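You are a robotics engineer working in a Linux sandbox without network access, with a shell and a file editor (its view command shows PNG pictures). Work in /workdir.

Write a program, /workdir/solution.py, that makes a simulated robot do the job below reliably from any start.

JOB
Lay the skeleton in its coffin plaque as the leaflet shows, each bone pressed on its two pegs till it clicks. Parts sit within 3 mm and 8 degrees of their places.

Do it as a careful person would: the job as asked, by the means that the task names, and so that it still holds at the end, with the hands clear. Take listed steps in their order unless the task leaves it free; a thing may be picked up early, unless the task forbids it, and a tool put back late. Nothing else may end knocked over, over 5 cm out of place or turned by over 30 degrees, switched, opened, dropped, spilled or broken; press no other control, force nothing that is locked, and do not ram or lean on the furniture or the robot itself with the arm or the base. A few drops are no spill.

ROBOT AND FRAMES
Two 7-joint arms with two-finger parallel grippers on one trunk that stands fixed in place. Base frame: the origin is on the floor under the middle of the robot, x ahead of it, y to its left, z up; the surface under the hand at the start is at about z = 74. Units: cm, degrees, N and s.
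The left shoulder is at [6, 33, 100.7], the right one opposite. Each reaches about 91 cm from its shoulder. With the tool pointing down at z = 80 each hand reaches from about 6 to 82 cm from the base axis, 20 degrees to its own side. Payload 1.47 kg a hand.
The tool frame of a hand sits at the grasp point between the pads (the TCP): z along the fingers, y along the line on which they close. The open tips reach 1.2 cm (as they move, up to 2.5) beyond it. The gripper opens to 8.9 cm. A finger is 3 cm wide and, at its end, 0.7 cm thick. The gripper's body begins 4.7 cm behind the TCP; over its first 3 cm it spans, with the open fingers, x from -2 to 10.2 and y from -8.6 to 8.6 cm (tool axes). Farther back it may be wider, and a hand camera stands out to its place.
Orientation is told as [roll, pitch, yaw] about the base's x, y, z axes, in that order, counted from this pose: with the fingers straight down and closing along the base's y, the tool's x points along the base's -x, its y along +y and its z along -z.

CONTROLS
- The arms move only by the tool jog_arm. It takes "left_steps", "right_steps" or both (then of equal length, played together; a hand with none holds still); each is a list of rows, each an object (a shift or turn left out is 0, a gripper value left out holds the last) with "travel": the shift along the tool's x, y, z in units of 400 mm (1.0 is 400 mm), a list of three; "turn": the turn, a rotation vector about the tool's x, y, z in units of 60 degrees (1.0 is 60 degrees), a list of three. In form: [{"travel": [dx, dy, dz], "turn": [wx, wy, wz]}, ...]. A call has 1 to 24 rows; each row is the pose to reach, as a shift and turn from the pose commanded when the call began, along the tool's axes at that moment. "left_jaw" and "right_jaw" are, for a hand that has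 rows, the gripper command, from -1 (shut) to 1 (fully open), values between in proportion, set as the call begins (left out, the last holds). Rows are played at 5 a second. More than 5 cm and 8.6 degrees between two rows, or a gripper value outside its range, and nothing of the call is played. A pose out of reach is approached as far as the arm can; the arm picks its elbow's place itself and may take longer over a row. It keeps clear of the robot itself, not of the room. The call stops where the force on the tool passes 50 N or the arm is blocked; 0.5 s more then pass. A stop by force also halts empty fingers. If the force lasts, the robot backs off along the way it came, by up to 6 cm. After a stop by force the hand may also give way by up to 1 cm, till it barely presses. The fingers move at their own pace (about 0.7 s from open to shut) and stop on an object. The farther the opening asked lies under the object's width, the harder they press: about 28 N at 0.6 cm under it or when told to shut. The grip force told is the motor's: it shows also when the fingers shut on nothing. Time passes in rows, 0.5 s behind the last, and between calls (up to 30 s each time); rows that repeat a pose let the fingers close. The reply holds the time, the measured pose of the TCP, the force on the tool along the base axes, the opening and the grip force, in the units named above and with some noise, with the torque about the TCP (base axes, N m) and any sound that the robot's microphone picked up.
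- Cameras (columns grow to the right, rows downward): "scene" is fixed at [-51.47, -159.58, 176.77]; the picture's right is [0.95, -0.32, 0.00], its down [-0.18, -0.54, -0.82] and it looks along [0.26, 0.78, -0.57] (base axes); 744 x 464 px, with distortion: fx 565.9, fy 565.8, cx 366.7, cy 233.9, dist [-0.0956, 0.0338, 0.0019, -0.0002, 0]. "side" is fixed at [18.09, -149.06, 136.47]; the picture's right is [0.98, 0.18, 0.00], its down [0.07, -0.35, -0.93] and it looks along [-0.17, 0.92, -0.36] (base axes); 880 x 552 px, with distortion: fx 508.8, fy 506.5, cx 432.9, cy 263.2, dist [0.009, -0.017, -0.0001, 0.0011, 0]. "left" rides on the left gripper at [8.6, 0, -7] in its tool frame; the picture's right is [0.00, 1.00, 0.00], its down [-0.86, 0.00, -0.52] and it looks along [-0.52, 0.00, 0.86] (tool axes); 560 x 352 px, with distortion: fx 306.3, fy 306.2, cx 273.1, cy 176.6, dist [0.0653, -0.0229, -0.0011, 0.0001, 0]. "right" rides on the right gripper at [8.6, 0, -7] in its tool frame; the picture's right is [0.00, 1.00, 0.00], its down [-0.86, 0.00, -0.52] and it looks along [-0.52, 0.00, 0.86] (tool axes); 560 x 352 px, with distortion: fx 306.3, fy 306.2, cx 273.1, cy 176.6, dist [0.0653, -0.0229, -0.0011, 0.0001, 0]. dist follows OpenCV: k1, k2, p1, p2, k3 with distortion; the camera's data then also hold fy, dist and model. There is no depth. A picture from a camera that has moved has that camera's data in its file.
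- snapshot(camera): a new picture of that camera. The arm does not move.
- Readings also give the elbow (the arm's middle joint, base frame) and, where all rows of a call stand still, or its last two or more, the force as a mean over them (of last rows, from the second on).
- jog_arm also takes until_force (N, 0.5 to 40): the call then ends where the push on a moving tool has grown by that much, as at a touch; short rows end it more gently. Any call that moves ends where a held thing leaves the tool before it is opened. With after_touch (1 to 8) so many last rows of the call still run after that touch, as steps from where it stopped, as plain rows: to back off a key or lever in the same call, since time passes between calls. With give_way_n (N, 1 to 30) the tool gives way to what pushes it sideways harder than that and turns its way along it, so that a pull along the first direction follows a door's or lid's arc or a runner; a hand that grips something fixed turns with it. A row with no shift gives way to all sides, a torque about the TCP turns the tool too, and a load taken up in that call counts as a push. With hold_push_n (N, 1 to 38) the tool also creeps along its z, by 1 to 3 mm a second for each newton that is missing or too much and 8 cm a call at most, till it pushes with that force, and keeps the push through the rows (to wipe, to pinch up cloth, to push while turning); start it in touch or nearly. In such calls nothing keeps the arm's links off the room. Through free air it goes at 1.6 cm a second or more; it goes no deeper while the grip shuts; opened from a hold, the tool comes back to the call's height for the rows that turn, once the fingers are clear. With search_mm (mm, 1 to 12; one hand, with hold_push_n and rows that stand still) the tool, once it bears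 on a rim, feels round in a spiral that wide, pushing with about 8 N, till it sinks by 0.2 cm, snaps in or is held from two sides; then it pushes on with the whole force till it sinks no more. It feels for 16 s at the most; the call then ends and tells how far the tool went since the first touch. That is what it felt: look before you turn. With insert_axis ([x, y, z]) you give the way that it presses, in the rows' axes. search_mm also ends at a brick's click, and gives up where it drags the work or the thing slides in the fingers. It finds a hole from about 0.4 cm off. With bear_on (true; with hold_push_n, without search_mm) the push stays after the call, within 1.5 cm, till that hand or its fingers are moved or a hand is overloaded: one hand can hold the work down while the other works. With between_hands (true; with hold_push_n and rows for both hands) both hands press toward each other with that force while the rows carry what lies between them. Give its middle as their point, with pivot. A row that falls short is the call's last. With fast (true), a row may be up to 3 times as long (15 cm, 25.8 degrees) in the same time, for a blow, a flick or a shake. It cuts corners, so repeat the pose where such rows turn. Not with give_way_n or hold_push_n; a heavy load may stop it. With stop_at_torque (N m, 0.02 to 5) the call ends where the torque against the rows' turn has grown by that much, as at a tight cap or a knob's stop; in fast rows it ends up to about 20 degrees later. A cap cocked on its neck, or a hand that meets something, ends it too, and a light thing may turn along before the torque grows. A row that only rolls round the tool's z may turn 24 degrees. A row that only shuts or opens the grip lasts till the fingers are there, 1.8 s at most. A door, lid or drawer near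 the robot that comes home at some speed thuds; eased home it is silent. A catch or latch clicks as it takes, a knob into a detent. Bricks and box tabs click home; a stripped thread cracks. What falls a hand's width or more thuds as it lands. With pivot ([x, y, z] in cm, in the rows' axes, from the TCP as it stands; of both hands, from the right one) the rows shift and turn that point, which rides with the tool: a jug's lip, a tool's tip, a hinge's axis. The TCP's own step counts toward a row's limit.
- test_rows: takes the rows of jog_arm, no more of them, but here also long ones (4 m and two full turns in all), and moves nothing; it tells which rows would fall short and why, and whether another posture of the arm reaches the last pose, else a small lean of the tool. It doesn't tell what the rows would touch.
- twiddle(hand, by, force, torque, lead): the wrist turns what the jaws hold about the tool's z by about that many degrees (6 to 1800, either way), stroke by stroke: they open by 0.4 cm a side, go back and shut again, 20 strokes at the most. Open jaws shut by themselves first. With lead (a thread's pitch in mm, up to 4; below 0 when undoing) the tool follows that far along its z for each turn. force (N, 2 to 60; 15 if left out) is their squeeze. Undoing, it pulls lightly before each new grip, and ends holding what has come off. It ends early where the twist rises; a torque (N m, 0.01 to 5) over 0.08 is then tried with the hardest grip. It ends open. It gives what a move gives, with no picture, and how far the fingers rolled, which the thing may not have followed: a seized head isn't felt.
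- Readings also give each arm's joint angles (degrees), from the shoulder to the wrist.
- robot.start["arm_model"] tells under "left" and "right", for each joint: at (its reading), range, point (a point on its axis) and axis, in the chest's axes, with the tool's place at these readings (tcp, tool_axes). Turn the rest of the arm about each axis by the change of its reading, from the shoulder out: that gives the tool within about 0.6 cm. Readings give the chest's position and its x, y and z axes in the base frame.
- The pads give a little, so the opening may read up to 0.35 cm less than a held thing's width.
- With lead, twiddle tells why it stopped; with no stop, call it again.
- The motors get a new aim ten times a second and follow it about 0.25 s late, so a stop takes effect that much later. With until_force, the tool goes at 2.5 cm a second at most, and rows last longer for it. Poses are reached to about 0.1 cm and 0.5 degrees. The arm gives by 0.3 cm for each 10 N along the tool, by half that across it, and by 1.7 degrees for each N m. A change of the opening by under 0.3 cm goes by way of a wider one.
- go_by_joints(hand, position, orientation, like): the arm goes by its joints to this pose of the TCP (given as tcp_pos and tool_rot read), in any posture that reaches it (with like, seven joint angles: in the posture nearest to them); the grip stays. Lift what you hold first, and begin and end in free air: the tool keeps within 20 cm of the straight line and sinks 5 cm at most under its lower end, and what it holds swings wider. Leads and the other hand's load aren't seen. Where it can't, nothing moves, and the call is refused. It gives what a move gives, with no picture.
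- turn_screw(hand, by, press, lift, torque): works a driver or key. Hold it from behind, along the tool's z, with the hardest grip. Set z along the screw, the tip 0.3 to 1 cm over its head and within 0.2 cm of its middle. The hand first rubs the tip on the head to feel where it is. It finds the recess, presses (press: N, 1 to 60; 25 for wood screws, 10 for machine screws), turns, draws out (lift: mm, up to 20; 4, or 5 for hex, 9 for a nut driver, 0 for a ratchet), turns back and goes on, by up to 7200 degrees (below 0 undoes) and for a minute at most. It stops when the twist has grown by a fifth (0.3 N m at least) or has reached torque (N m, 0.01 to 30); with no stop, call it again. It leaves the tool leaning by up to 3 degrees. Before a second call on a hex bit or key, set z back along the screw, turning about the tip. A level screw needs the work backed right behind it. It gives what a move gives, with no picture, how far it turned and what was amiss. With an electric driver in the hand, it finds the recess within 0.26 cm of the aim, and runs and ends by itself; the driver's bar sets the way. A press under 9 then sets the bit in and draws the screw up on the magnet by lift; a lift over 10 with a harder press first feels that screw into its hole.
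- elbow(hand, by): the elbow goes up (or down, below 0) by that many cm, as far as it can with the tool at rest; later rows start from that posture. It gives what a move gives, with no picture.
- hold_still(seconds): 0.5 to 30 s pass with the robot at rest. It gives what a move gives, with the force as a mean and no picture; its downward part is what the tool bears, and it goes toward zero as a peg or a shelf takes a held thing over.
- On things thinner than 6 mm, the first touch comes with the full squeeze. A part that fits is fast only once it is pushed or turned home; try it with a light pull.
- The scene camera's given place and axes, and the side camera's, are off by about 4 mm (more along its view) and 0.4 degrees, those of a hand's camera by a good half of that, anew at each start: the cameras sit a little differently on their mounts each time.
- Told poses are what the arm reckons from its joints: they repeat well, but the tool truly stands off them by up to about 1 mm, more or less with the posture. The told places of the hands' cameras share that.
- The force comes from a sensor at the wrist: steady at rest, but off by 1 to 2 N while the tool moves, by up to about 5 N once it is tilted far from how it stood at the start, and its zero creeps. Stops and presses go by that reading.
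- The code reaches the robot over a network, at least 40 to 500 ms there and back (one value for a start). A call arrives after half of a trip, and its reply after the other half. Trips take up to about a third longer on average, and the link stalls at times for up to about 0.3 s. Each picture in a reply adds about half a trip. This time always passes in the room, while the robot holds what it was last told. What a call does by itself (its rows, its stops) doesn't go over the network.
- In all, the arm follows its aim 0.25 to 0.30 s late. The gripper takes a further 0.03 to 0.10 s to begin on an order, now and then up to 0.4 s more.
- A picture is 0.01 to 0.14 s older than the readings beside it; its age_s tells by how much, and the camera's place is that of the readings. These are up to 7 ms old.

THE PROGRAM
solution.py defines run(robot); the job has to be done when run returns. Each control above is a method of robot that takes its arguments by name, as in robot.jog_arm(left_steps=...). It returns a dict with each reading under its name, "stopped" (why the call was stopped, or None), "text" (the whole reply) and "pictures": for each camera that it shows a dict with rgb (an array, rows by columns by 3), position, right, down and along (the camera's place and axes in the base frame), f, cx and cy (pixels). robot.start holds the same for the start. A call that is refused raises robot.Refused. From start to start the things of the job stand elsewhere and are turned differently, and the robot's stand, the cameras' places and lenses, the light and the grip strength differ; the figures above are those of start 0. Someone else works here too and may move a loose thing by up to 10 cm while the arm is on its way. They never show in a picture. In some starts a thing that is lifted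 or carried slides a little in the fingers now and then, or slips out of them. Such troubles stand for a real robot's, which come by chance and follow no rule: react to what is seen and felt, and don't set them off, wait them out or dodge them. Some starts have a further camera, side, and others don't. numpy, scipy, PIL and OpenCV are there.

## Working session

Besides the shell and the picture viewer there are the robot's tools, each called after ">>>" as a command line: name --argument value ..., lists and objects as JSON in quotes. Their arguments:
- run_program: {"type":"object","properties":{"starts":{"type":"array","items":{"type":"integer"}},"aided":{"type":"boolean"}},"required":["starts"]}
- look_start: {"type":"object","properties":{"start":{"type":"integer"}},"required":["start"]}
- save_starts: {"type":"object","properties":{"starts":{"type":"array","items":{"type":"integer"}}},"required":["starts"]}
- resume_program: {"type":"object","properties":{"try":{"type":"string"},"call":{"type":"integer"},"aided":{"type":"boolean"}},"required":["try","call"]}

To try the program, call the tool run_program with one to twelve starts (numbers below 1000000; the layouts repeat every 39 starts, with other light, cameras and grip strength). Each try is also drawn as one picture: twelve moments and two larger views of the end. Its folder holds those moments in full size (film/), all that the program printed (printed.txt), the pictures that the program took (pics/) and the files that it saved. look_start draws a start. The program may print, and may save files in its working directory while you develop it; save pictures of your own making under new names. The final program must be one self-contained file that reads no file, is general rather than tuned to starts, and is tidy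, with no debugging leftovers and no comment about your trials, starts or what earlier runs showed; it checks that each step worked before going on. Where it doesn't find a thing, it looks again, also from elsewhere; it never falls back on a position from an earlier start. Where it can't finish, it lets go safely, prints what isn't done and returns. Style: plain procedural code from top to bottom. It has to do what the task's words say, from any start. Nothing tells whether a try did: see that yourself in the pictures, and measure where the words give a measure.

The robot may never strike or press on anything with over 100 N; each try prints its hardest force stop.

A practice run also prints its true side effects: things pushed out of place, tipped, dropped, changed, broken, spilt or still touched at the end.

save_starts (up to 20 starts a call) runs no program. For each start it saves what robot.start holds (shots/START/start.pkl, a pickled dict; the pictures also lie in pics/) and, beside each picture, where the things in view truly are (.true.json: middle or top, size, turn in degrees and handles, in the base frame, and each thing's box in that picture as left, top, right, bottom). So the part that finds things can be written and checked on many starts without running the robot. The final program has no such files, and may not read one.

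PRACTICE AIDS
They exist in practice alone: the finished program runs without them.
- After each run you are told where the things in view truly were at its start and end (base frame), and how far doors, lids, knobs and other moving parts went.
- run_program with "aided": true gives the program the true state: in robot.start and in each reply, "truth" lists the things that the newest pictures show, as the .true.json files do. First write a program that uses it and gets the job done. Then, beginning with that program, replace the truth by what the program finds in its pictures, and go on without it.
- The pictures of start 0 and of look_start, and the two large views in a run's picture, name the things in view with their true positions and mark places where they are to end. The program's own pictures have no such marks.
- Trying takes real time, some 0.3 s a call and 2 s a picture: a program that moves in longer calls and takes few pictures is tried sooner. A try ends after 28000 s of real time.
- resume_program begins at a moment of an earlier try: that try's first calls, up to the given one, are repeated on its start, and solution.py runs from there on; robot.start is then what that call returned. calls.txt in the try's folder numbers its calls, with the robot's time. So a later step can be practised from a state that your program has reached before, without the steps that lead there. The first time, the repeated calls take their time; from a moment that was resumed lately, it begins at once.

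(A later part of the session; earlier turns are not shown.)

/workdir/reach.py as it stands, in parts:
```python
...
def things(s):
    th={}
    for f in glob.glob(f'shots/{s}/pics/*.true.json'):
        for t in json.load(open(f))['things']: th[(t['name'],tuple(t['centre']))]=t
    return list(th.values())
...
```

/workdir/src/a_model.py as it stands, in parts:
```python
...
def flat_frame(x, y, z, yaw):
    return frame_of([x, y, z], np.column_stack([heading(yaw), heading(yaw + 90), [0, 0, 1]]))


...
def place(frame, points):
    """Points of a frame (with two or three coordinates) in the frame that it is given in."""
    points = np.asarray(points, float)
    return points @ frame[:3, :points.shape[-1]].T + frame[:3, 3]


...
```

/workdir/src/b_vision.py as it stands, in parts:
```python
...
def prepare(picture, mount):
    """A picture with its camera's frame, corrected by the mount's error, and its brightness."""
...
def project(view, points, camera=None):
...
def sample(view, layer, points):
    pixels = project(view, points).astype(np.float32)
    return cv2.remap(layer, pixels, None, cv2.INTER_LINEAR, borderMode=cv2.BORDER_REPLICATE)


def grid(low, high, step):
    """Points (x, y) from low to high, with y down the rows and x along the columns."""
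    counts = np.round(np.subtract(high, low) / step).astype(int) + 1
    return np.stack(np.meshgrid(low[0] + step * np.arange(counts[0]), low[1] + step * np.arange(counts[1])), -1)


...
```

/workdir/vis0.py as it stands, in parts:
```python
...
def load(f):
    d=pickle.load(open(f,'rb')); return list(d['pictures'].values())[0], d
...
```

View /workdir/runs/008_start0/film.png

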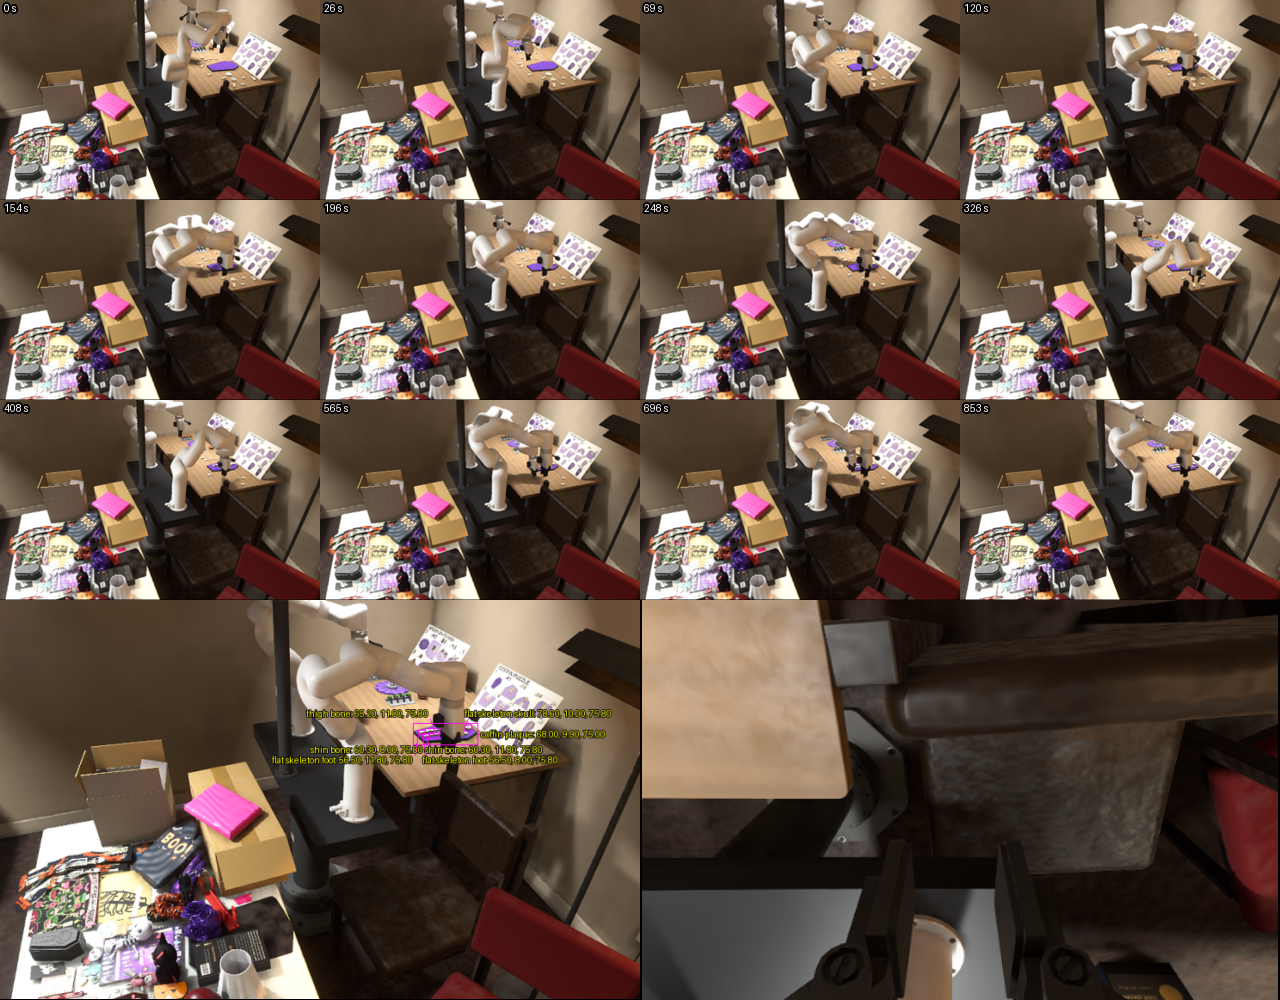

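View /workdir/runs/008_start0/leaflets.png

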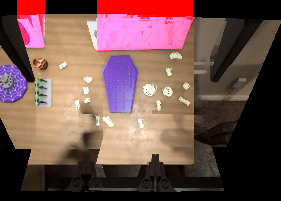

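```bash
cd /workdir && ls runs/008_start0 | head -20; ls runs/008_start0/film; tail -8 runs/008_start0/calls.txt | cut -c1-300; sed -n 38,56p runs/008_start0/calls.txt | cut -c1-200; python3 - <<'E'
import pickle,glob,numpy as np
for f in sorted(glob.glob('runs/008_start0/v0*.pkl')):
    d=pickle.load(open(f,'rb'));h=d['hand'];n=d['now']
    print(f[-8:-4],h,n['time'],np.round(n[h+'_tcp_pos']),np.round(n[h+'_tool_rot']),np.round(n[h+'_joint angles']).astype(int).tolist(),np.round(n[h+'_elbow']))
E
```

```text
calls.txt
film
film.png
h0060.pkl
h0063.pkl
h0079.pkl
h0082.pkl
h0096.pkl
h0110.pkl
h0113.pkl
h0124.pkl
h0127.pkl
h0163.pkl
h0166.pkl
h0177.pkl
h0180.pkl
h0193.pkl
h0196.pkl
h0210.pkl
h0213.pkl
00_0s.png
01_26s.png
02_69s.png
03_120s.png
04_154s.png
05_196s.png
06_248s.png
07_326s.png
08_408s.png
09_565s.png
10_696s.png
11_853s.png
449 839.5 s jog_arm
450 841.1 s jog_arm
451 841.3 s snapshot
452 843.3 s jog_arm
453 846.7 s jog_arm
454 848.1 s jog_arm
455 849.3 s jog_arm
456 853.1 s jog_arm
38 87.2 s jog_arm
39 107.6 s jog_arm
40 107.9 s snapshot
41 110.2 s jog_arm
42 111.2 s jog_arm
43 112.2 s jog_arm
44 113.2 s jog_arm
45 114.3 s jog_arm
46 115.3 s jog_arm
47 117.3 s jog_arm
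48 118.3 s jog_arm
49 119.4 s jog_arm
50 120.4 s jog_arm
51 121.4 s jog_arm
52 125.7 s jog_arm
53 127.2 s go_by_joints
54 132.6 s jog_arm
55 132.9 s snapshot
56 136.3 s jog_arm
0006 left 16.2 [41. 27. 95.] [   0.   12. -180.] [54, -39, -38, 149, -33, 56, 37] [ -0.  47. 126.]
0008 left 18.3 [55. 27. 94.] [   0.   31. -180.] [59, -12, -54, 142, -38, 18, 37] [  8.  38. 130.]
0010 left 20.4 [65. 27. 93.] [ -0.  53. 180.] [62, 28, -68, 133, -43, -27, 58] [ 17.  22. 126.]
0013 right 25.9 [41. -7. 95.] [   0.   12. -180.] [64, -13, -23, 134, -17, 50, 51] [  7. -35. 130.]
0015 right 28.0 [55. -7. 94.] [ -0.  31. 180.] [56, 5, -27, 127, -31, 25, 56] [ 12. -28. 130.]
0017 right 30.0 [65. -7. 93.] [  0.  52. 180.] [72, 29, -55, 115, -70, 1, 101] [ 15. -19. 125.]
0019 right 35.1 [64. 11. 86.] [  0.  12. 161.] [43, 57, -6, 51, -6, 66, 61] [ 26. -15. 112.]
0021 right 39.3 [66.  8. 86.] [  0.  12. -89.] [20, 59, 23, 50, -10, 67, -56] [ 31. -22. 112.]
0023 right 42.4 [61.  6. 84.] [  -0.   35. -145.] [34, 33, 1, 110, -2, 2, 2] [ 23. -22. 123.]
0030 left 72.2 [66. 12. 86.] [  0.  12. 104.] [149, -57, -112, 88, -48, 62, -33] [ 31.  42. 115.]
0032 left 76.4 [64.  9. 86.] [   0.   12. -146.] [167, -46, -126, 88, -53, 65, 89] [ 30.  34. 119.]
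0034 left 79.4 [60. 12. 84.] [  0.  35. 159.] [142, -36, -124, 122, -91, 19, 68] [ 24.  42. 123.]
0040 left 107.6 [66. -2. 82.] [-0. 10. 66.] [176, -86, -88, 56, -79, 89, -62] [ 36.  30. 103.]
0055 left 132.6 [66. -2. 82.] [-0. 10. 66.] [33, 56, -11, 58, 20, 67, -95] [ 29.  19. 113.]
0060 left 143.1 [65. -5. 77.] [-0. 10. 66.] [35, 60, -9, 60, 21, 61, -93] [ 29.  18. 111.]
0063 left 150.6 [69. 10. 80.] [   0.   10. -179.] [48, 52, -38, 82, 34, 48, 4] [ 25.  16. 116.]
0073 left 166.4 [ 64. -11.  82.] [-0. 18. 98.] [40, 53, -10, 66, 28, 51, -63] [ 27.  17. 114.]
0079 left 176.5 [ 64. -14.  77.] [-0. 18. 97.] [40, 63, -8, 57, 27, 50, -61] [ 28.  15. 109.]
0082 left 183.0 [74. 10. 80.] [  -0.   18. -179.] [45, 56, -36, 76, 33, 41, 5] [ 27.  16. 114.]
0090 right 199.7 [ 78. -18.  82.] [  0.  22. 180.] [30, 52, -24, 76, 21, 35, 3] [ 30. -22. 115.]
0096 right 211.0 [ 81. -17.  77.] [  0.  22. 180.] [26, 64, -22, 62, 21, 36, 5] [ 32. -22. 109.]
0105 left 231.5 [56.  0. 82.] [ 0. 10. 91.] [167, -46, -127, 100, -36, 49, -37] [ 30.  34. 119.]
0110 left 240.4 [56. -3. 77.] [-0. 10. 91.] [171, -55, -128, 96, -46, 47, -30] [ 32.  33. 115.]
0113 left 245.6 [65. 10. 80.] [   0.   10. -179.] [166, -50, -132, 92, -51, 51, 53] [ 31.  35. 117.]
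0119 left 255.8 [47. 13. 82.] [  -0.   10. -135.] [152, -18, -123, 131, -38, 43, 103] [ 18.  35. 128.]
0124 left 264.4 [49. 16. 77.] [   0.   10. -135.] [154, -28, -130, 129, -52, 40, 108] [ 23.  37. 125.]
0127 left 268.3 [60. 12. 80.] [   0.   10. -179.] [155, -45, -125, 107, -56, 48, 59] [ 28.  39. 120.]
0135 left 280.6 [41. 27. 95.] [  0.  12. 180.] [69, -49, -50, 148, -46, 64, 47] [  2.  53. 123.]
0137 left 282.6 [55. 27. 94.] [   0.   30. -180.] [84, -27, -75, 138, -63, 31, 54] [ 10.  46. 127.]
0139 left 284.5 [65. 27. 93.] [ -0.  52. 180.] [118, -27, -112, 124, -120, 20, 103] [ 17.  44. 126.]
0142 right 305.1 [41. -7. 95.] [   0.   12. -180.] [-6, -16, 43, 135, 6, 48, 34] [  2. -29. 130.]
0144 right 307.1 [55. -7. 94.] [   0.   31. -180.] [-16, 7, 48, 126, -45, 29, 66] [ 14. -31. 129.]
0146 right 309.1 [65. -7. 93.] [   0.   52. -180.] [-7, 22, 36, 113, -99, 30, 107] [ 21. -32. 126.]
0148 right 326.1 [ 58. -24.  82.] [  -0.   10. -118.] [-56, 44, 68, 118, -46, 46, -24] [ 22. -48. 120.]
0156 right 339.2 [ 55. -23.  92.] [   0.   25. -168.] [-94, 16, 105, 138, -35, 24, 26] [ 11. -40. 129.]
0158 right 346.4 [ 66. -19.  82.] [  -0.   10. -121.] [-34, 50, 56, 96, -42, 51, -23] [ 29. -43. 117.]
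0163 right 354.6 [ 67. -17.  77.] [   0.   10. -121.] [-27, 57, 52, 91, -47, 48, -20] [ 31. -41. 114.]
0166 right 358.9 [60.  8. 80.] [  -0.   10. -179.] [14, 52, 36, 78, -43, 54, 61] [ 30. -24. 115.]
0172 right 371.5 [46. 21. 82.] [  -0.   10. -177.] [30, 51, 38, 77, -44, 60, 75] [ 26. -17. 116.]
0177 right 379.9 [49. 22. 77.] [   0.   10. -178.] [33, 60, 34, 68, -45, 58, 73] [ 27. -16. 112.]
0180 right 383.9 [55. 12. 80.] [  -0.   10. -178.] [19, 49, 35, 83, -42, 52, 66] [ 29. -22. 117.]
0188 right 397.4 [ 54. -10.  82.] [  -0.   10. -173.] [-16, 25, 44, 121, -36, 35, 46] [ 22. -34. 126.]
0193 right 406.8 [57. -9. 77.] [  -0.   10. -173.] [-9, 35, 36, 114, -43, 33, 48] [ 27. -33. 122.]
0196 right 410.9 [55.  8. 80.] [  -0.   10. -180.] [14, 45, 35, 91, -41, 50, 65] [ 28. -24. 118.]
0205 left 430.2 [59. 23. 82.] [ -0.  10. -98.] [59, 36, -51, 110, 24, 50, 80] [ 20.  18. 122.]
0210 left 438.7 [60. 26. 77.] [ -0.  10. -97.] [53, 41, -46, 110, 28, 44, 76] [ 22.  18. 120.]
0213 left 443.7 [51. 12. 80.] [   0.   10. -180.] [58, 19, -31, 130, 10, 25, 20] [ 16.  23. 127.]
0220 left 455.5 [68. 29. 82.] [  0.  10. 120.] [10, 36, -10, 94, 20, 47, -72] [ 27.  30. 121.]
0225 left 464.2 [70. 26. 77.] [  0.  10. 120.] [12, 44, -10, 90, 22, 44, -71] [ 30.  29. 118.]
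0228 left 469.2 [51.  8. 80.] [   0.   10. -179.] [62, 22, -32, 125, 13, 28, 23] [ 15.  21. 126.]
0238 left 484.6 [55. 31. 82.] [   0.   10. -170.] [40, 14, -37, 133, 13, 26, 5] [ 17.  28. 128.]
0243 left 494.4 [57. 32. 77.] [   0.   10. -170.] [33, 26, -30, 127, 25, 23, -5] [ 21.  26. 125.]
0246 left 498.0 [69. 15. 80.] [  -0.   10. -179.] [37, 43, -25, 91, 20, 41, 6] [ 26.  21. 119.]
0253 left 509.6 [45. -2. 82.] [  -0.   10. -161.] [80, 24, -38, 120, 9, 37, 58] [ 12.  18. 126.]
0258 left 518.1 [48. -1. 77.] [   0.   10. -162.] [72, 32, -32, 117, 14, 31, 51] [ 15.  16. 123.]
0261 left 521.8 [69.  5. 80.] [   0.   10. -179.] [41, 50, -22, 78, 16, 47, 18] [ 26.  18. 116.]
0263 left 524.5 [63. 12. 98.] [  0.  25. 159.] [44, 12, -25, 111, 9, 34, -7] [ 15.  27. 128.]
0265 left 528.1 [69.  5. 80.] [   0.   10. -178.] [42, 50, -24, 76, 18, 48, 18] [ 26.  17. 116.]
0267 left 531.6 [63. 12. 98.] [ -0.  25. 159.] [44, 12, -25, 110, 9, 34, -6] [ 15.  27. 128.]
0269 left 535.3 [69.  5. 80.] [   0.   10. -179.] [42, 50, -23, 77, 18, 48, 18] [ 27.  18. 116.]
0271 left 537.9 [63. 12. 98.] [ -0.  25. 159.] [44, 12, -25, 110, 9, 34, -6] [ 15.  27. 128.]
0273 left 540.9 [69.  5. 80.] [   0.   10. -179.] [41, 50, -23, 77, 17, 47, 18] [ 27.  18. 116.]
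0275 left 544.3 [64. 11. 98.] [  0.  25. 160.] [44, 12, -24, 110, 8, 34, -6] [ 15.  27. 128.]
0282 left 555.7 [48. -2. 82.] [   0.   10. -179.] [65, 24, -25, 116, 6, 34, 39] [ 15.  19. 126.]
0287 left 564.9 [52. -2. 77.] [   0.   10. -178.] [60, 34, -22, 111, 10, 30, 36] [ 18.  16. 122.]
0290 left 569.1 [69.  4. 80.] [   0.   10. -178.] [38, 49, -18, 77, 12, 47, 21] [ 27.  19. 116.]
0292 left 571.9 [64. 12. 98.] [  0.  25. 160.] [37, 12, -18, 110, 6, 34, -4] [ 16.  28. 128.]
0294 left 574.8 [69.  5. 80.] [   0.   10. -178.] [38, 50, -18, 76, 13, 48, 21] [ 27.  18. 116.]
0296 left 577.7 [63. 11. 98.] [ -0.  25. 160.] [38, 12, -18, 111, 6, 33, -4] [ 16.  28. 128.]
0298 left 581.4 [69.  5. 80.] [   0.   10. -179.] [38, 49, -19, 78, 13, 46, 19] [ 27.  19. 116.]
0300 left 584.9 [64. 12. 98.] [  0.  25. 160.] [38, 12, -18, 110, 7, 33, -5] [ 16.  28. 128.]
0302 left 588.6 [69.  5. 80.] [  -0.   10. -179.] [39, 49, -19, 77, 13, 47, 20] [ 27.  19. 116.]
0304 left 591.3 [63. 12. 98.] [  0.  25. 160.] [38, 12, -18, 110, 7, 34, -4] [ 16.  28. 128.]
0311 left 604.5 [49. -2. 82.] [  -0.   10. -180.] [60, 23, -19, 116, 1, 34, 42] [ 16.  20. 126.]
0316 left 612.6 [52. -2. 77.] [   0.   10. -179.] [55, 33, -17, 112, 5, 29, 38] [ 19.  18. 123.]
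0319 left 616.2 [69.  5. 80.] [   0.   10. -180.] [35, 49, -14, 77, 8, 46, 22] [ 27.  19. 116.]
0321 left 619.7 [63. 12. 98.] [ -0.  25. 160.] [32, 11, -12, 111, 4, 33, -2] [ 16.  28. 128.]
0323 left 623.4 [69.  5. 80.] [  -0.   10. -180.] [36, 48, -15, 78, 8, 46, 22] [ 27.  19. 116.]
0325 left 626.3 [64. 12. 98.] [  0.  25. 160.] [33, 11, -13, 110, 5, 34, -3] [ 16.  28. 128.]
0327 left 629.2 [69.  5. 80.] [   0.   10. -179.] [35, 48, -13, 78, 7, 46, 23] [ 27.  20. 116.]
0329 left 632.6 [63. 11. 98.] [ -0.  25. 160.] [33, 11, -13, 111, 4, 33, -3] [ 16.  28. 128.]
0331 left 636.2 [69.  5. 80.] [   0.   10. -179.] [35, 48, -13, 77, 7, 46, 23] [ 27.  20. 116.]
0333 left 639.1 [64. 12. 98.] [  0.  25. 160.] [33, 12, -13, 110, 4, 34, -2] [ 16.  28. 128.]
0340 left 652.4 [49. -2. 82.] [  -0.   10. -179.] [55, 23, -14, 116, -3, 34, 45] [ 16.  21. 126.]
0345 left 660.5 [52. -2. 77.] [   0.   10. -179.] [51, 32, -13, 111, 0, 30, 42] [ 19.  18. 123.]
0348 left 664.1 [69.  5. 80.] [  -0.   10. -179.] [33, 48, -10, 78, 4, 46, 25] [ 28.  20. 117.]
0350 left 666.9 [64. 12. 98.] [  0.  25. 160.] [27, 11, -7, 110, 2, 34, -2] [ 16.  29. 128.]
0352 left 669.8 [69.  5. 80.] [  -0.   10. -179.] [32, 48, -9, 78, 2, 46, 26] [ 28.  20. 117.]
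0354 left 672.5 [64. 12. 98.] [  0.  24. 160.] [27, 12, -7, 110, 3, 34, -2] [ 16.  28. 128.]
0356 left 675.4 [69.  5. 80.] [   0.   10. -180.] [32, 48, -9, 78, 3, 46, 25] [ 28.  20. 117.]
0358 left 678.2 [63. 12. 98.] [  0.  25. 160.] [26, 11, -6, 111, 2, 33, -2] [ 16.  29. 129.]
0360 left 681.3 [69.  5. 80.] [   0.   10. -179.] [32, 48, -10, 78, 4, 46, 25] [ 28.  20. 116.]
0362 left 684.3 [63. 12. 98.] [ -0.  25. 160.] [27, 11, -7, 111, 2, 33, -1] [ 16.  29. 129.]
0369 left 696.0 [49. -2. 82.] [   0.   10. -179.] [48, 22, -7, 116, -8, 34, 49] [ 17.  22. 126.]
0374 left 704.5 [52. -2. 77.] [  -0.   10. -178.] [45, 31, -6, 112, -7, 30, 47] [ 20.  20. 123.]
0377 left 708.3 [69.  5. 80.] [  -0.   10. -179.] [29, 48, -5, 78, -2, 46, 28] [ 28.  21. 117.]
0379 left 711.0 [63. 11. 98.] [  0.  25. 160.] [20, 11, 0, 110, 0, 34, 0] [ 16.  29. 128.]
0381 left 713.8 [69.  5. 80.] [  -0.   10. -180.] [28, 48, -4, 77, -3, 46, 28] [ 28.  21. 117.]
0383 left 716.5 [63. 12. 98.] [  0.  25. 160.] [19, 11, 2, 111, 0, 33, 0] [ 16.  29. 128.]
0385 left 719.6 [69.  4. 80.] [  -0.   10. -179.] [28, 48, -3, 78, -4, 46, 29] [ 28.  22. 117.]
0393 left 732.8 [75. 41. 82.] [ -0.  10. 120.] [-18, 53, 15, 64, -3, 60, -68] [ 32.  40. 114.]
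0399 left 743.9 [77. 39. 77.] [ -0.  10. 120.] [-15, 61, 14, 59, -4, 57, -66] [ 33.  39. 111.]
0402 left 749.0 [65. 15. 80.] [   0.   10. -180.] [19, 34, -2, 102, -3, 35, 20] [ 26.  26. 122.]
0409 right 765.3 [ 70. -15.  82.] [  -0.   10. -160.] [-4, 44, 24, 85, -22, 46, 7] [ 30. -32. 119.]
0414 right 774.4 [ 73. -14.  77.] [  -0.   10. -159.] [0, 54, 22, 75, -23, 45, 7] [ 33. -31. 114.]
0417 right 779.0 [65.  4. 80.] [   0.   10. -179.] [24, 52, 15, 71, -22, 52, 44] [ 29. -21. 115.]
0428 right 797.9 [ 69. -25.  82.] [  0.  10. -42.] [-22, 57, 46, 69, -31, 74, -118] [ 32. -39. 113.]
0433 right 806.4 [ 67. -23.  77.] [ -0.  10. -42.] [-23, 58, 45, 78, -32, 66, -114] [ 32. -40. 113.]
0436 right 812.7 [62.  5. 80.] [  -0.   10. -180.] [26, 45, 12, 82, -20, 46, 48] [ 27. -21. 118.]
0443 left 828.7 [61. 26. 82.] [  -0.   10. -162.] [11, 22, -3, 117, -6, 32, 31] [ 22.  30. 126.]
0448 left 837.7 [64. 27. 77.] [  -0.   10. -163.] [10, 32, -3, 110, -6, 28, 29] [ 26.  30. 123.]
0451 left 841.1 [62. 15. 80.] [  -0.   10. -180.] [16, 28, 2, 111, -8, 32, 26] [ 24.  28. 124.]
```

View /workdir/runs/008_start0/film/11_853s.png

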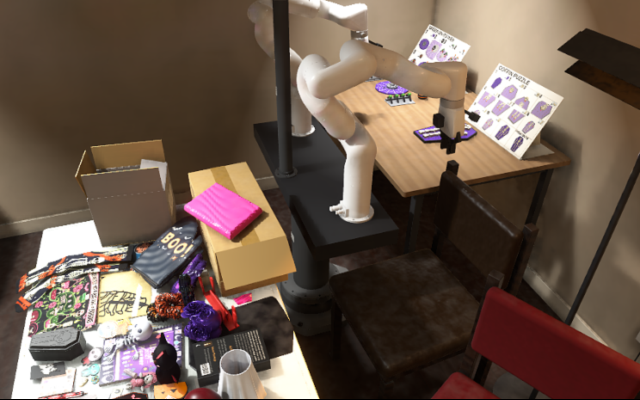

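```bash
cd /workdir && cat show.py; ls runs/008_start0/pics | tail -5; cat runs/008_start0/printed.txt; head -5 runs/008_start0/calls.txt; sed -n 20,37p runs/008_start0/calls.txt
```

```text
import pickle,numpy as np,cv2,sys
# show.py out scale cols flip files...
out,sc,cols,flip=sys.argv[1],float(sys.argv[2]),int(sys.argv[3]),int(sys.argv[4])
ims=[]
for f in sys.argv[5:]:
    if f.endswith('.pkl'):
        d=pickle.load(open(f,'rb')); p=list(d['pictures'].values())[0] if 'pictures' in d else d
        im=p['rgb'][:,:,::-1].copy()
    else: im=cv2.imread(f)
    if flip: im=im[::-1,::-1].copy()
    im=cv2.resize(im,None,fx=sc,fy=sc,interpolation=cv2.INTER_CUBIC if sc>=1 else cv2.INTER_AREA)
    cv2.putText(im,f.split('/')[-1][:-4],(5,15),0,0.5,(0,255,0),1)
    ims.append(im)
while len(ims)%cols: ims.append(ims[0]*0)
cv2.imwrite(out,np.vstack([np.hstack(ims[i:i+cols]) for i in range(0,len(ims),cols)]))
490_left.png
495_left.json
495_left.png
498_left.json
498_left.png
All fifteen bones have clicked on their pegs.
1 1.1 s jog_arm
2 5.7 s go_by_joints
3 8.5 s jog_arm
4 13.8 s go_by_joints
5 16.2 s jog_arm
20 39.3 s jog_arm
21 39.6 s snapshot
22 42.4 s jog_arm
23 42.6 s snapshot
24 45.3 s jog_arm
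25 46.3 s jog_arm
26 49.4 s jog_arm
27 51.2 s jog_arm
28 69.1 s jog_arm
29 72.2 s jog_arm
30 72.4 s snapshot
31 76.4 s jog_arm
32 76.7 s snapshot
33 79.4 s jog_arm
34 79.7 s snapshot
35 81.9 s jog_arm
36 82.9 s jog_arm
37 86.0 s jog_arm
```

```bash
cd /workdir && sed -i "s/p=list(d\['pictures'\].values())\[0\] if 'pictures' in d else d/p=list(d['pictures'].values())[0] if 'pictures' in d else d.get('picture',d)/" show.py && python3 - <<'E'
import cv2,numpy as np
a=cv2.imread('start0/pics/000_scene.png');b=cv2.imread('start0/pics/000_side.png')
print(a.shape,b.shape)
import pickle
d=pickle.load(open('shots/0/start.pkl','rb'))
a=d['pictures']['scene']['rgb'][:,:,::-1]; b=d['pictures']['side']['rgb'][:,:,::-1]
a=cv2.resize(a[100:400,420:744],None,fx=2,fy=2); b=cv2.resize(b[150:450,450:800],None,fx=2,fy=2)
o=np.hstack([a,b]); o=(255*(o/255.)**0.6).astype(np.uint8)
cv2.imwrite('v/chair.png',o)
for j in d['arm_model']['left']: print(j, d['arm_model']['left'][j] if j!='joints' else [x['range'] for x in d['arm_model']['left'][j]])
E
python3 - <<'E'
import pickle,numpy as np,cv2,sys
sys.path.insert(0,'/workdir')
import solution as S
R='/workdir/runs/008_start0/'
ims=[]
for n in (79,82,163,166,193,196,225,228,414,417,433,436):
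    d=pickle.load(open(R+'v%04d.pkl'%n,'rb')); im=d['picture']['rgb'][:,:,::-1][::-1,::-1]
    im=(255*(im/255.)**0.6).astype(np.uint8)[40:240,180:390]
    im=cv2.resize(im,None,fx=1.6,fy=1.6,interpolation=cv2.INTER_CUBIC); cv2.putText(im,str(n),(5,15),0,0.5,(0,255,0),1); ims.append(im)
cv2.imwrite('/workdir/v/held.png',np.vstack([np.hstack(ims[i:i+4]) for i in (0,4,8)]))
E
```

```text
(464, 744, 3) (552, 880, 3)
at [65.32, -35.82, -46.76, 120.29, -25.14, 86.45, -153.81]
range [[-175.0, 175.0], [-116.0, 118.0], [-175.0, 175.0], [-3.0, 181.0], [-175.0, 175.0], [-95.0, 178.0], [-175.0, 175.0]]
point [[6.0, 33.0, 0.0], [6.0, 33.0, 0.0], [-1.16, 48.58, 23.76], [3.53, 47.53, 25.86], [36.05, 35.19, 30.71], [36.05, 35.19, 30.71], [42.85, 31.81, 21.0]]
axis [[0.0, 0.0, -1.0], [0.9086, 0.4176, 0.0], [0.2444, -0.5318, -0.8109], [0.3758, 0.8228, -0.4263], [-0.8951, 0.4414, 0.0627], [0.4421, 0.897, -0.0025], [0.0018, 0.0019, 1.0]]
slides [False, False, False, False, False, False, False]
tcp [42.82, 31.78, 6.02]
tool_axes [[-1.0, 0.0008, 0.0018], [0.0008, 1.0, -0.0019], [-0.0018, -0.0019, -1.0]]
```

View /workdir/v/chair.png

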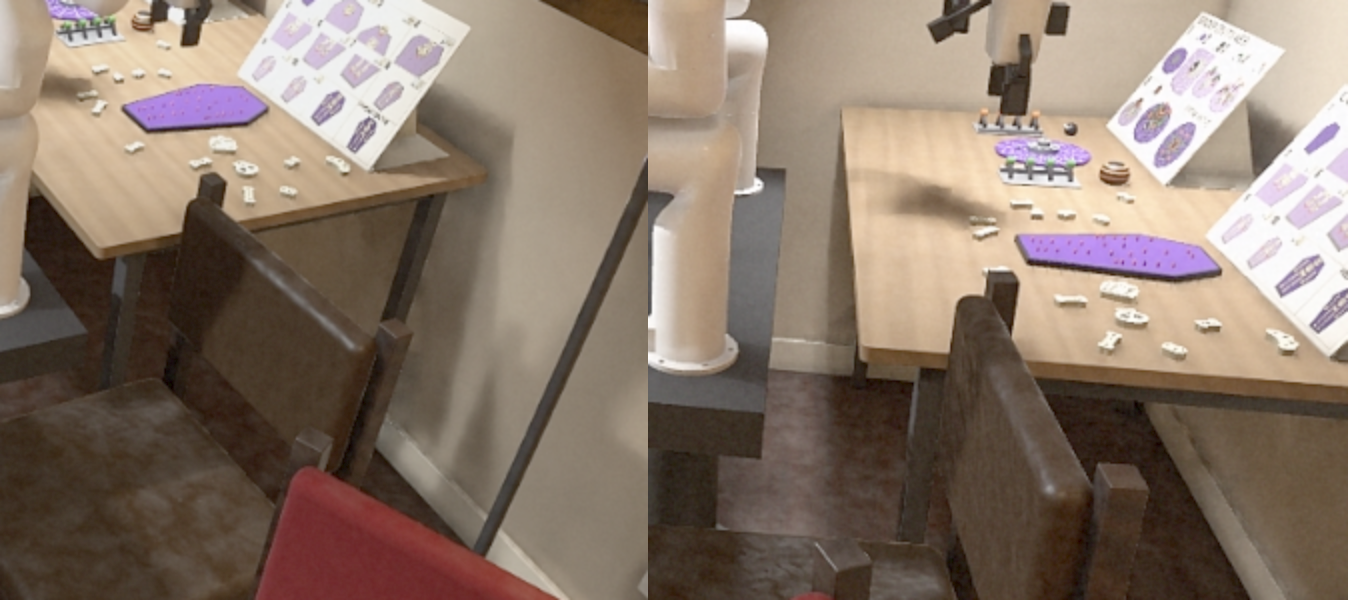

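View /workdir/v/held.png

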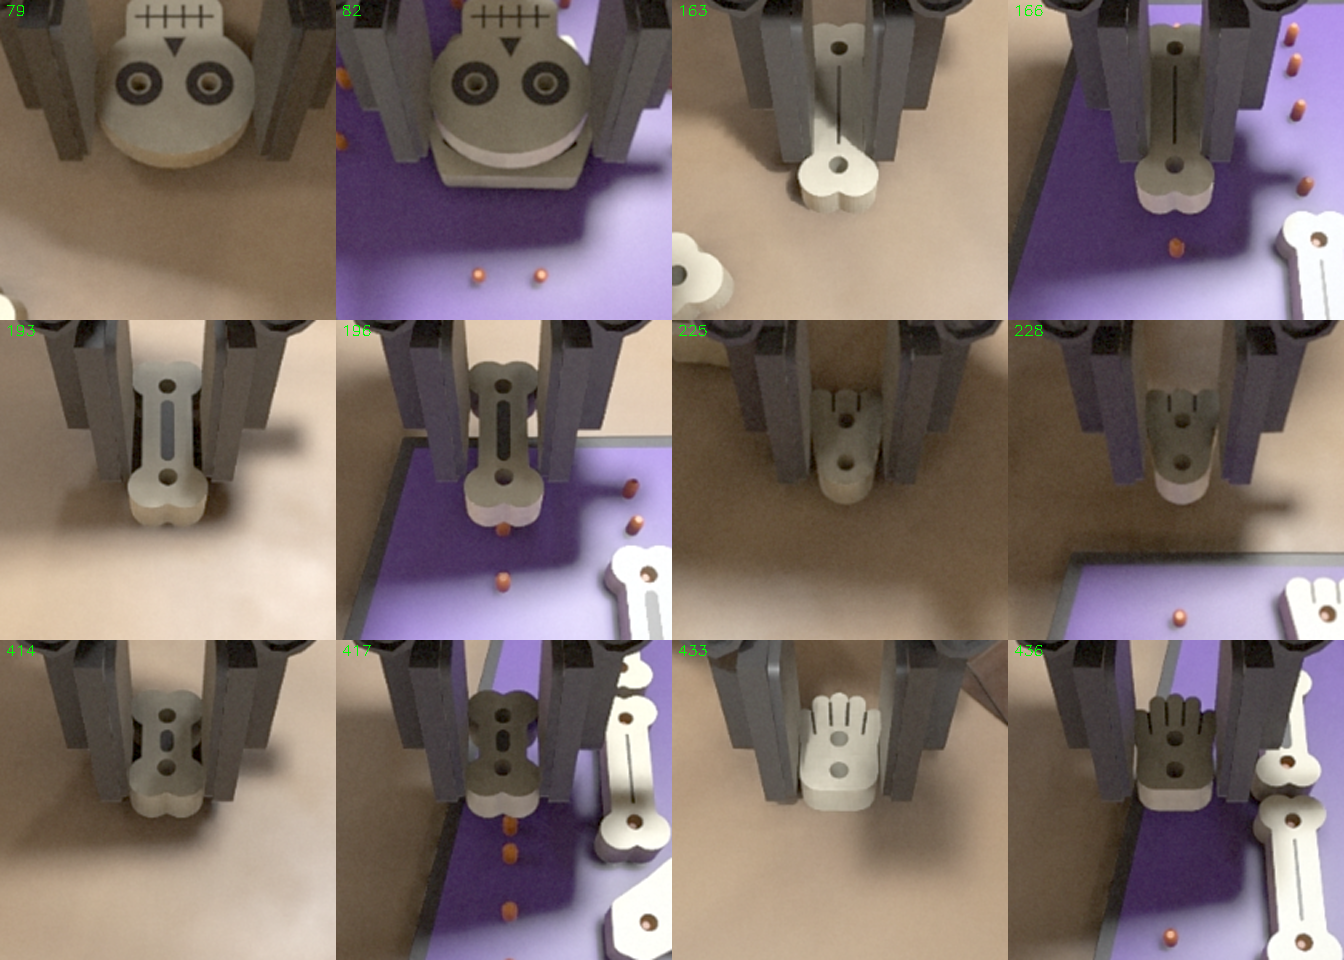

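```bash
cd /workdir && python3 - <<'E'
import pickle,numpy as np,solution as S
from scipy.optimize import least_squares
d=pickle.load(open('shots/0/start.pkl','rb'))
v=[S.prepare(d['pictures'][c],np.zeros(6)) for c in ('scene','side')]
for nm,a,b in (('post1',(526,188.5),(627,287)),('post2',(617.5,263),(687,387.5)),('corner',(420+102/2,100+252/2),(450+(862-648)/2,150+348/2))):
    f=least_squares(lambda p:np.r_[S.project(v[0],p)-a,S.project(v[1],p)-b],[50,-40,80]); print(nm,f.x.round(1),f.fun.round(1))
E
cat reach.py | head -30; cat sheet.py
```

```text
post1 [ 42.7 -34.1  88.8] [-0.4  1.   0.4 -0.7]
post2 [ 45.5 -73.9  88.6] [-0.3  1.   0.3 -0.6]
corner [ 28.2 -28.7  74.8] [-0.1  0.4  0.1 -0.3]
import json,glob,pickle,numpy as np
def things(s):
    th={}
    for f in glob.glob(f'shots/{s}/pics/*.true.json'):
        for t in json.load(open(f))['things']: th[(t['name'],tuple(t['centre']))]=t
    return list(th.values())
def stretch(sg,p,az,ln,up=0):
    a,l=np.radians(az),np.radians(ln)
    z=np.array([np.sin(l)*np.cos(a),np.sin(l)*np.sin(a),-np.cos(l)]); x=np.array([np.cos(l)*np.cos(a),np.cos(l)*np.sin(a),np.sin(l)])
    tcp=np.array([p[0],p[1],p[2]+up])-2.5*z+1.5*x-0.8*np.array([np.cos(a),np.sin(a),0])
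    v=tcp-24.7*z-np.array([6,33*sg,100.7]); al=v@z; pe=np.sqrt(v@v-al*al)
    return np.hypot(al,pe-7.6)
if __name__=='__main__':
  d=pickle.load(open('shots/0/start.pkl','rb'))['arm_model']['right']; P=np.array(d['point'])
  print(np.linalg.norm(P[3]-P[0]),np.linalg.norm(P[4]-P[3]),P[4],P[6],d['tcp'])
  for s in range(39):
    T=things(s); pl=[t for t in T if 'plaque' in t['name']][0]; a=np.radians(pl['yaw'])
    out=[]
    for nm,x,y in (('rib',0,5.5),('skull',0,10.6),('pel',0,1.3),('ua',5.3,5.7),('ua',-5.3,5.7),('fa',5.3,2),('fa',-5.3,2)):
        p=np.array(pl['centre'][:2])+[x*np.cos(a)-y*np.sin(a),x*np.sin(a)+y*np.cos(a)]
        out.append(min([l for l in range(0,80) for sg in (1,-1) if stretch(sg,[*p,75.1],pl['yaw']+90,l,3)<63.5]+[99]))
    far=[]
    for t in T:
        if t is pl: continue
        c=t['centre']; best=min((stretch(sg,[c[0],c[1],74.1],np.degrees(np.arctan2(c[1]-33*sg,c[0]-6)),l,0)>63.8,l,sg) for sg in (1,-1) for l in range(0,75))
        if best[1]>25 or best[0]: far.append((t['name'][-8:],c[:2],t['yaw'],99 if best[0] else best[1]))
    print(s,out,far)
import pickle,numpy as np,cv2,sys
cam=sys.argv[1]; ss=[int(a) for a in sys.argv[3:]]
ims=[]
for s in ss:
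    d=pickle.load(open(f'shots/{s}/start.pkl','rb'))
    im=d['pictures'][cam]['rgb'][:,:,::-1].copy()
    im=cv2.resize(im,(560,352),interpolation=cv2.INTER_AREA)
    cv2.putText(im,str(s),(5,20),0,0.7,(0,255,0),2)
    ims.append(im)
while len(ims)%3: ims.append(ims[0]*0)
cv2.imwrite(sys.argv[2],np.vstack([np.hstack(ims[i:i+3]) for i in range(0,len(ims),3)]))
```

```bash
cd /workdir && python3 - <<'E'
import pickle,numpy as np,cv2,solution as S
from reach import things
ims=[]
for s in range(39):
    d=pickle.load(open(f'shots/{s}/start.pkl','rb'))
    v=S.prepare(d['pictures']['scene'],np.zeros(6))
    row=[]
    for z in (74,88.8):
        pts=S.place(S.flat_frame(0,0,z,0),S.grid((15,-60),(65,-10),0.4))
        im=S.sample(v,v['rgb'],pts); im=(255*(im/255.)**0.6).astype(np.uint8)[:,:,::-1].copy()
        for g in (20,30,40,50,60): cv2.line(im,(int((g-15)/.4),0),(int((g-15)/.4),5),(0,255,0))
        for g in (-50,-40,-30,-20): cv2.line(im,(0,int((g+60)/.4)),(5,int((g+60)/.4)),(0,255,0))
        for t in things(s):
            cv2.circle(im,(int((t['centre'][0]-15)/.4),int((t['centre'][1]+60)/.4)),3,(0,0,255))
        row.append(im[::-1].copy())
    cv2.putText(row[0],str(s),(8,15),0,0.5,(0,255,0),1)
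    ims.append(np.hstack(row))
ims.append(ims[0]*0)
cv2.imwrite('v/chairs.png',np.vstack([np.hstack(ims[i:i+5]) for i in range(0,40,5)]))
E
```

```text
(no output)
```

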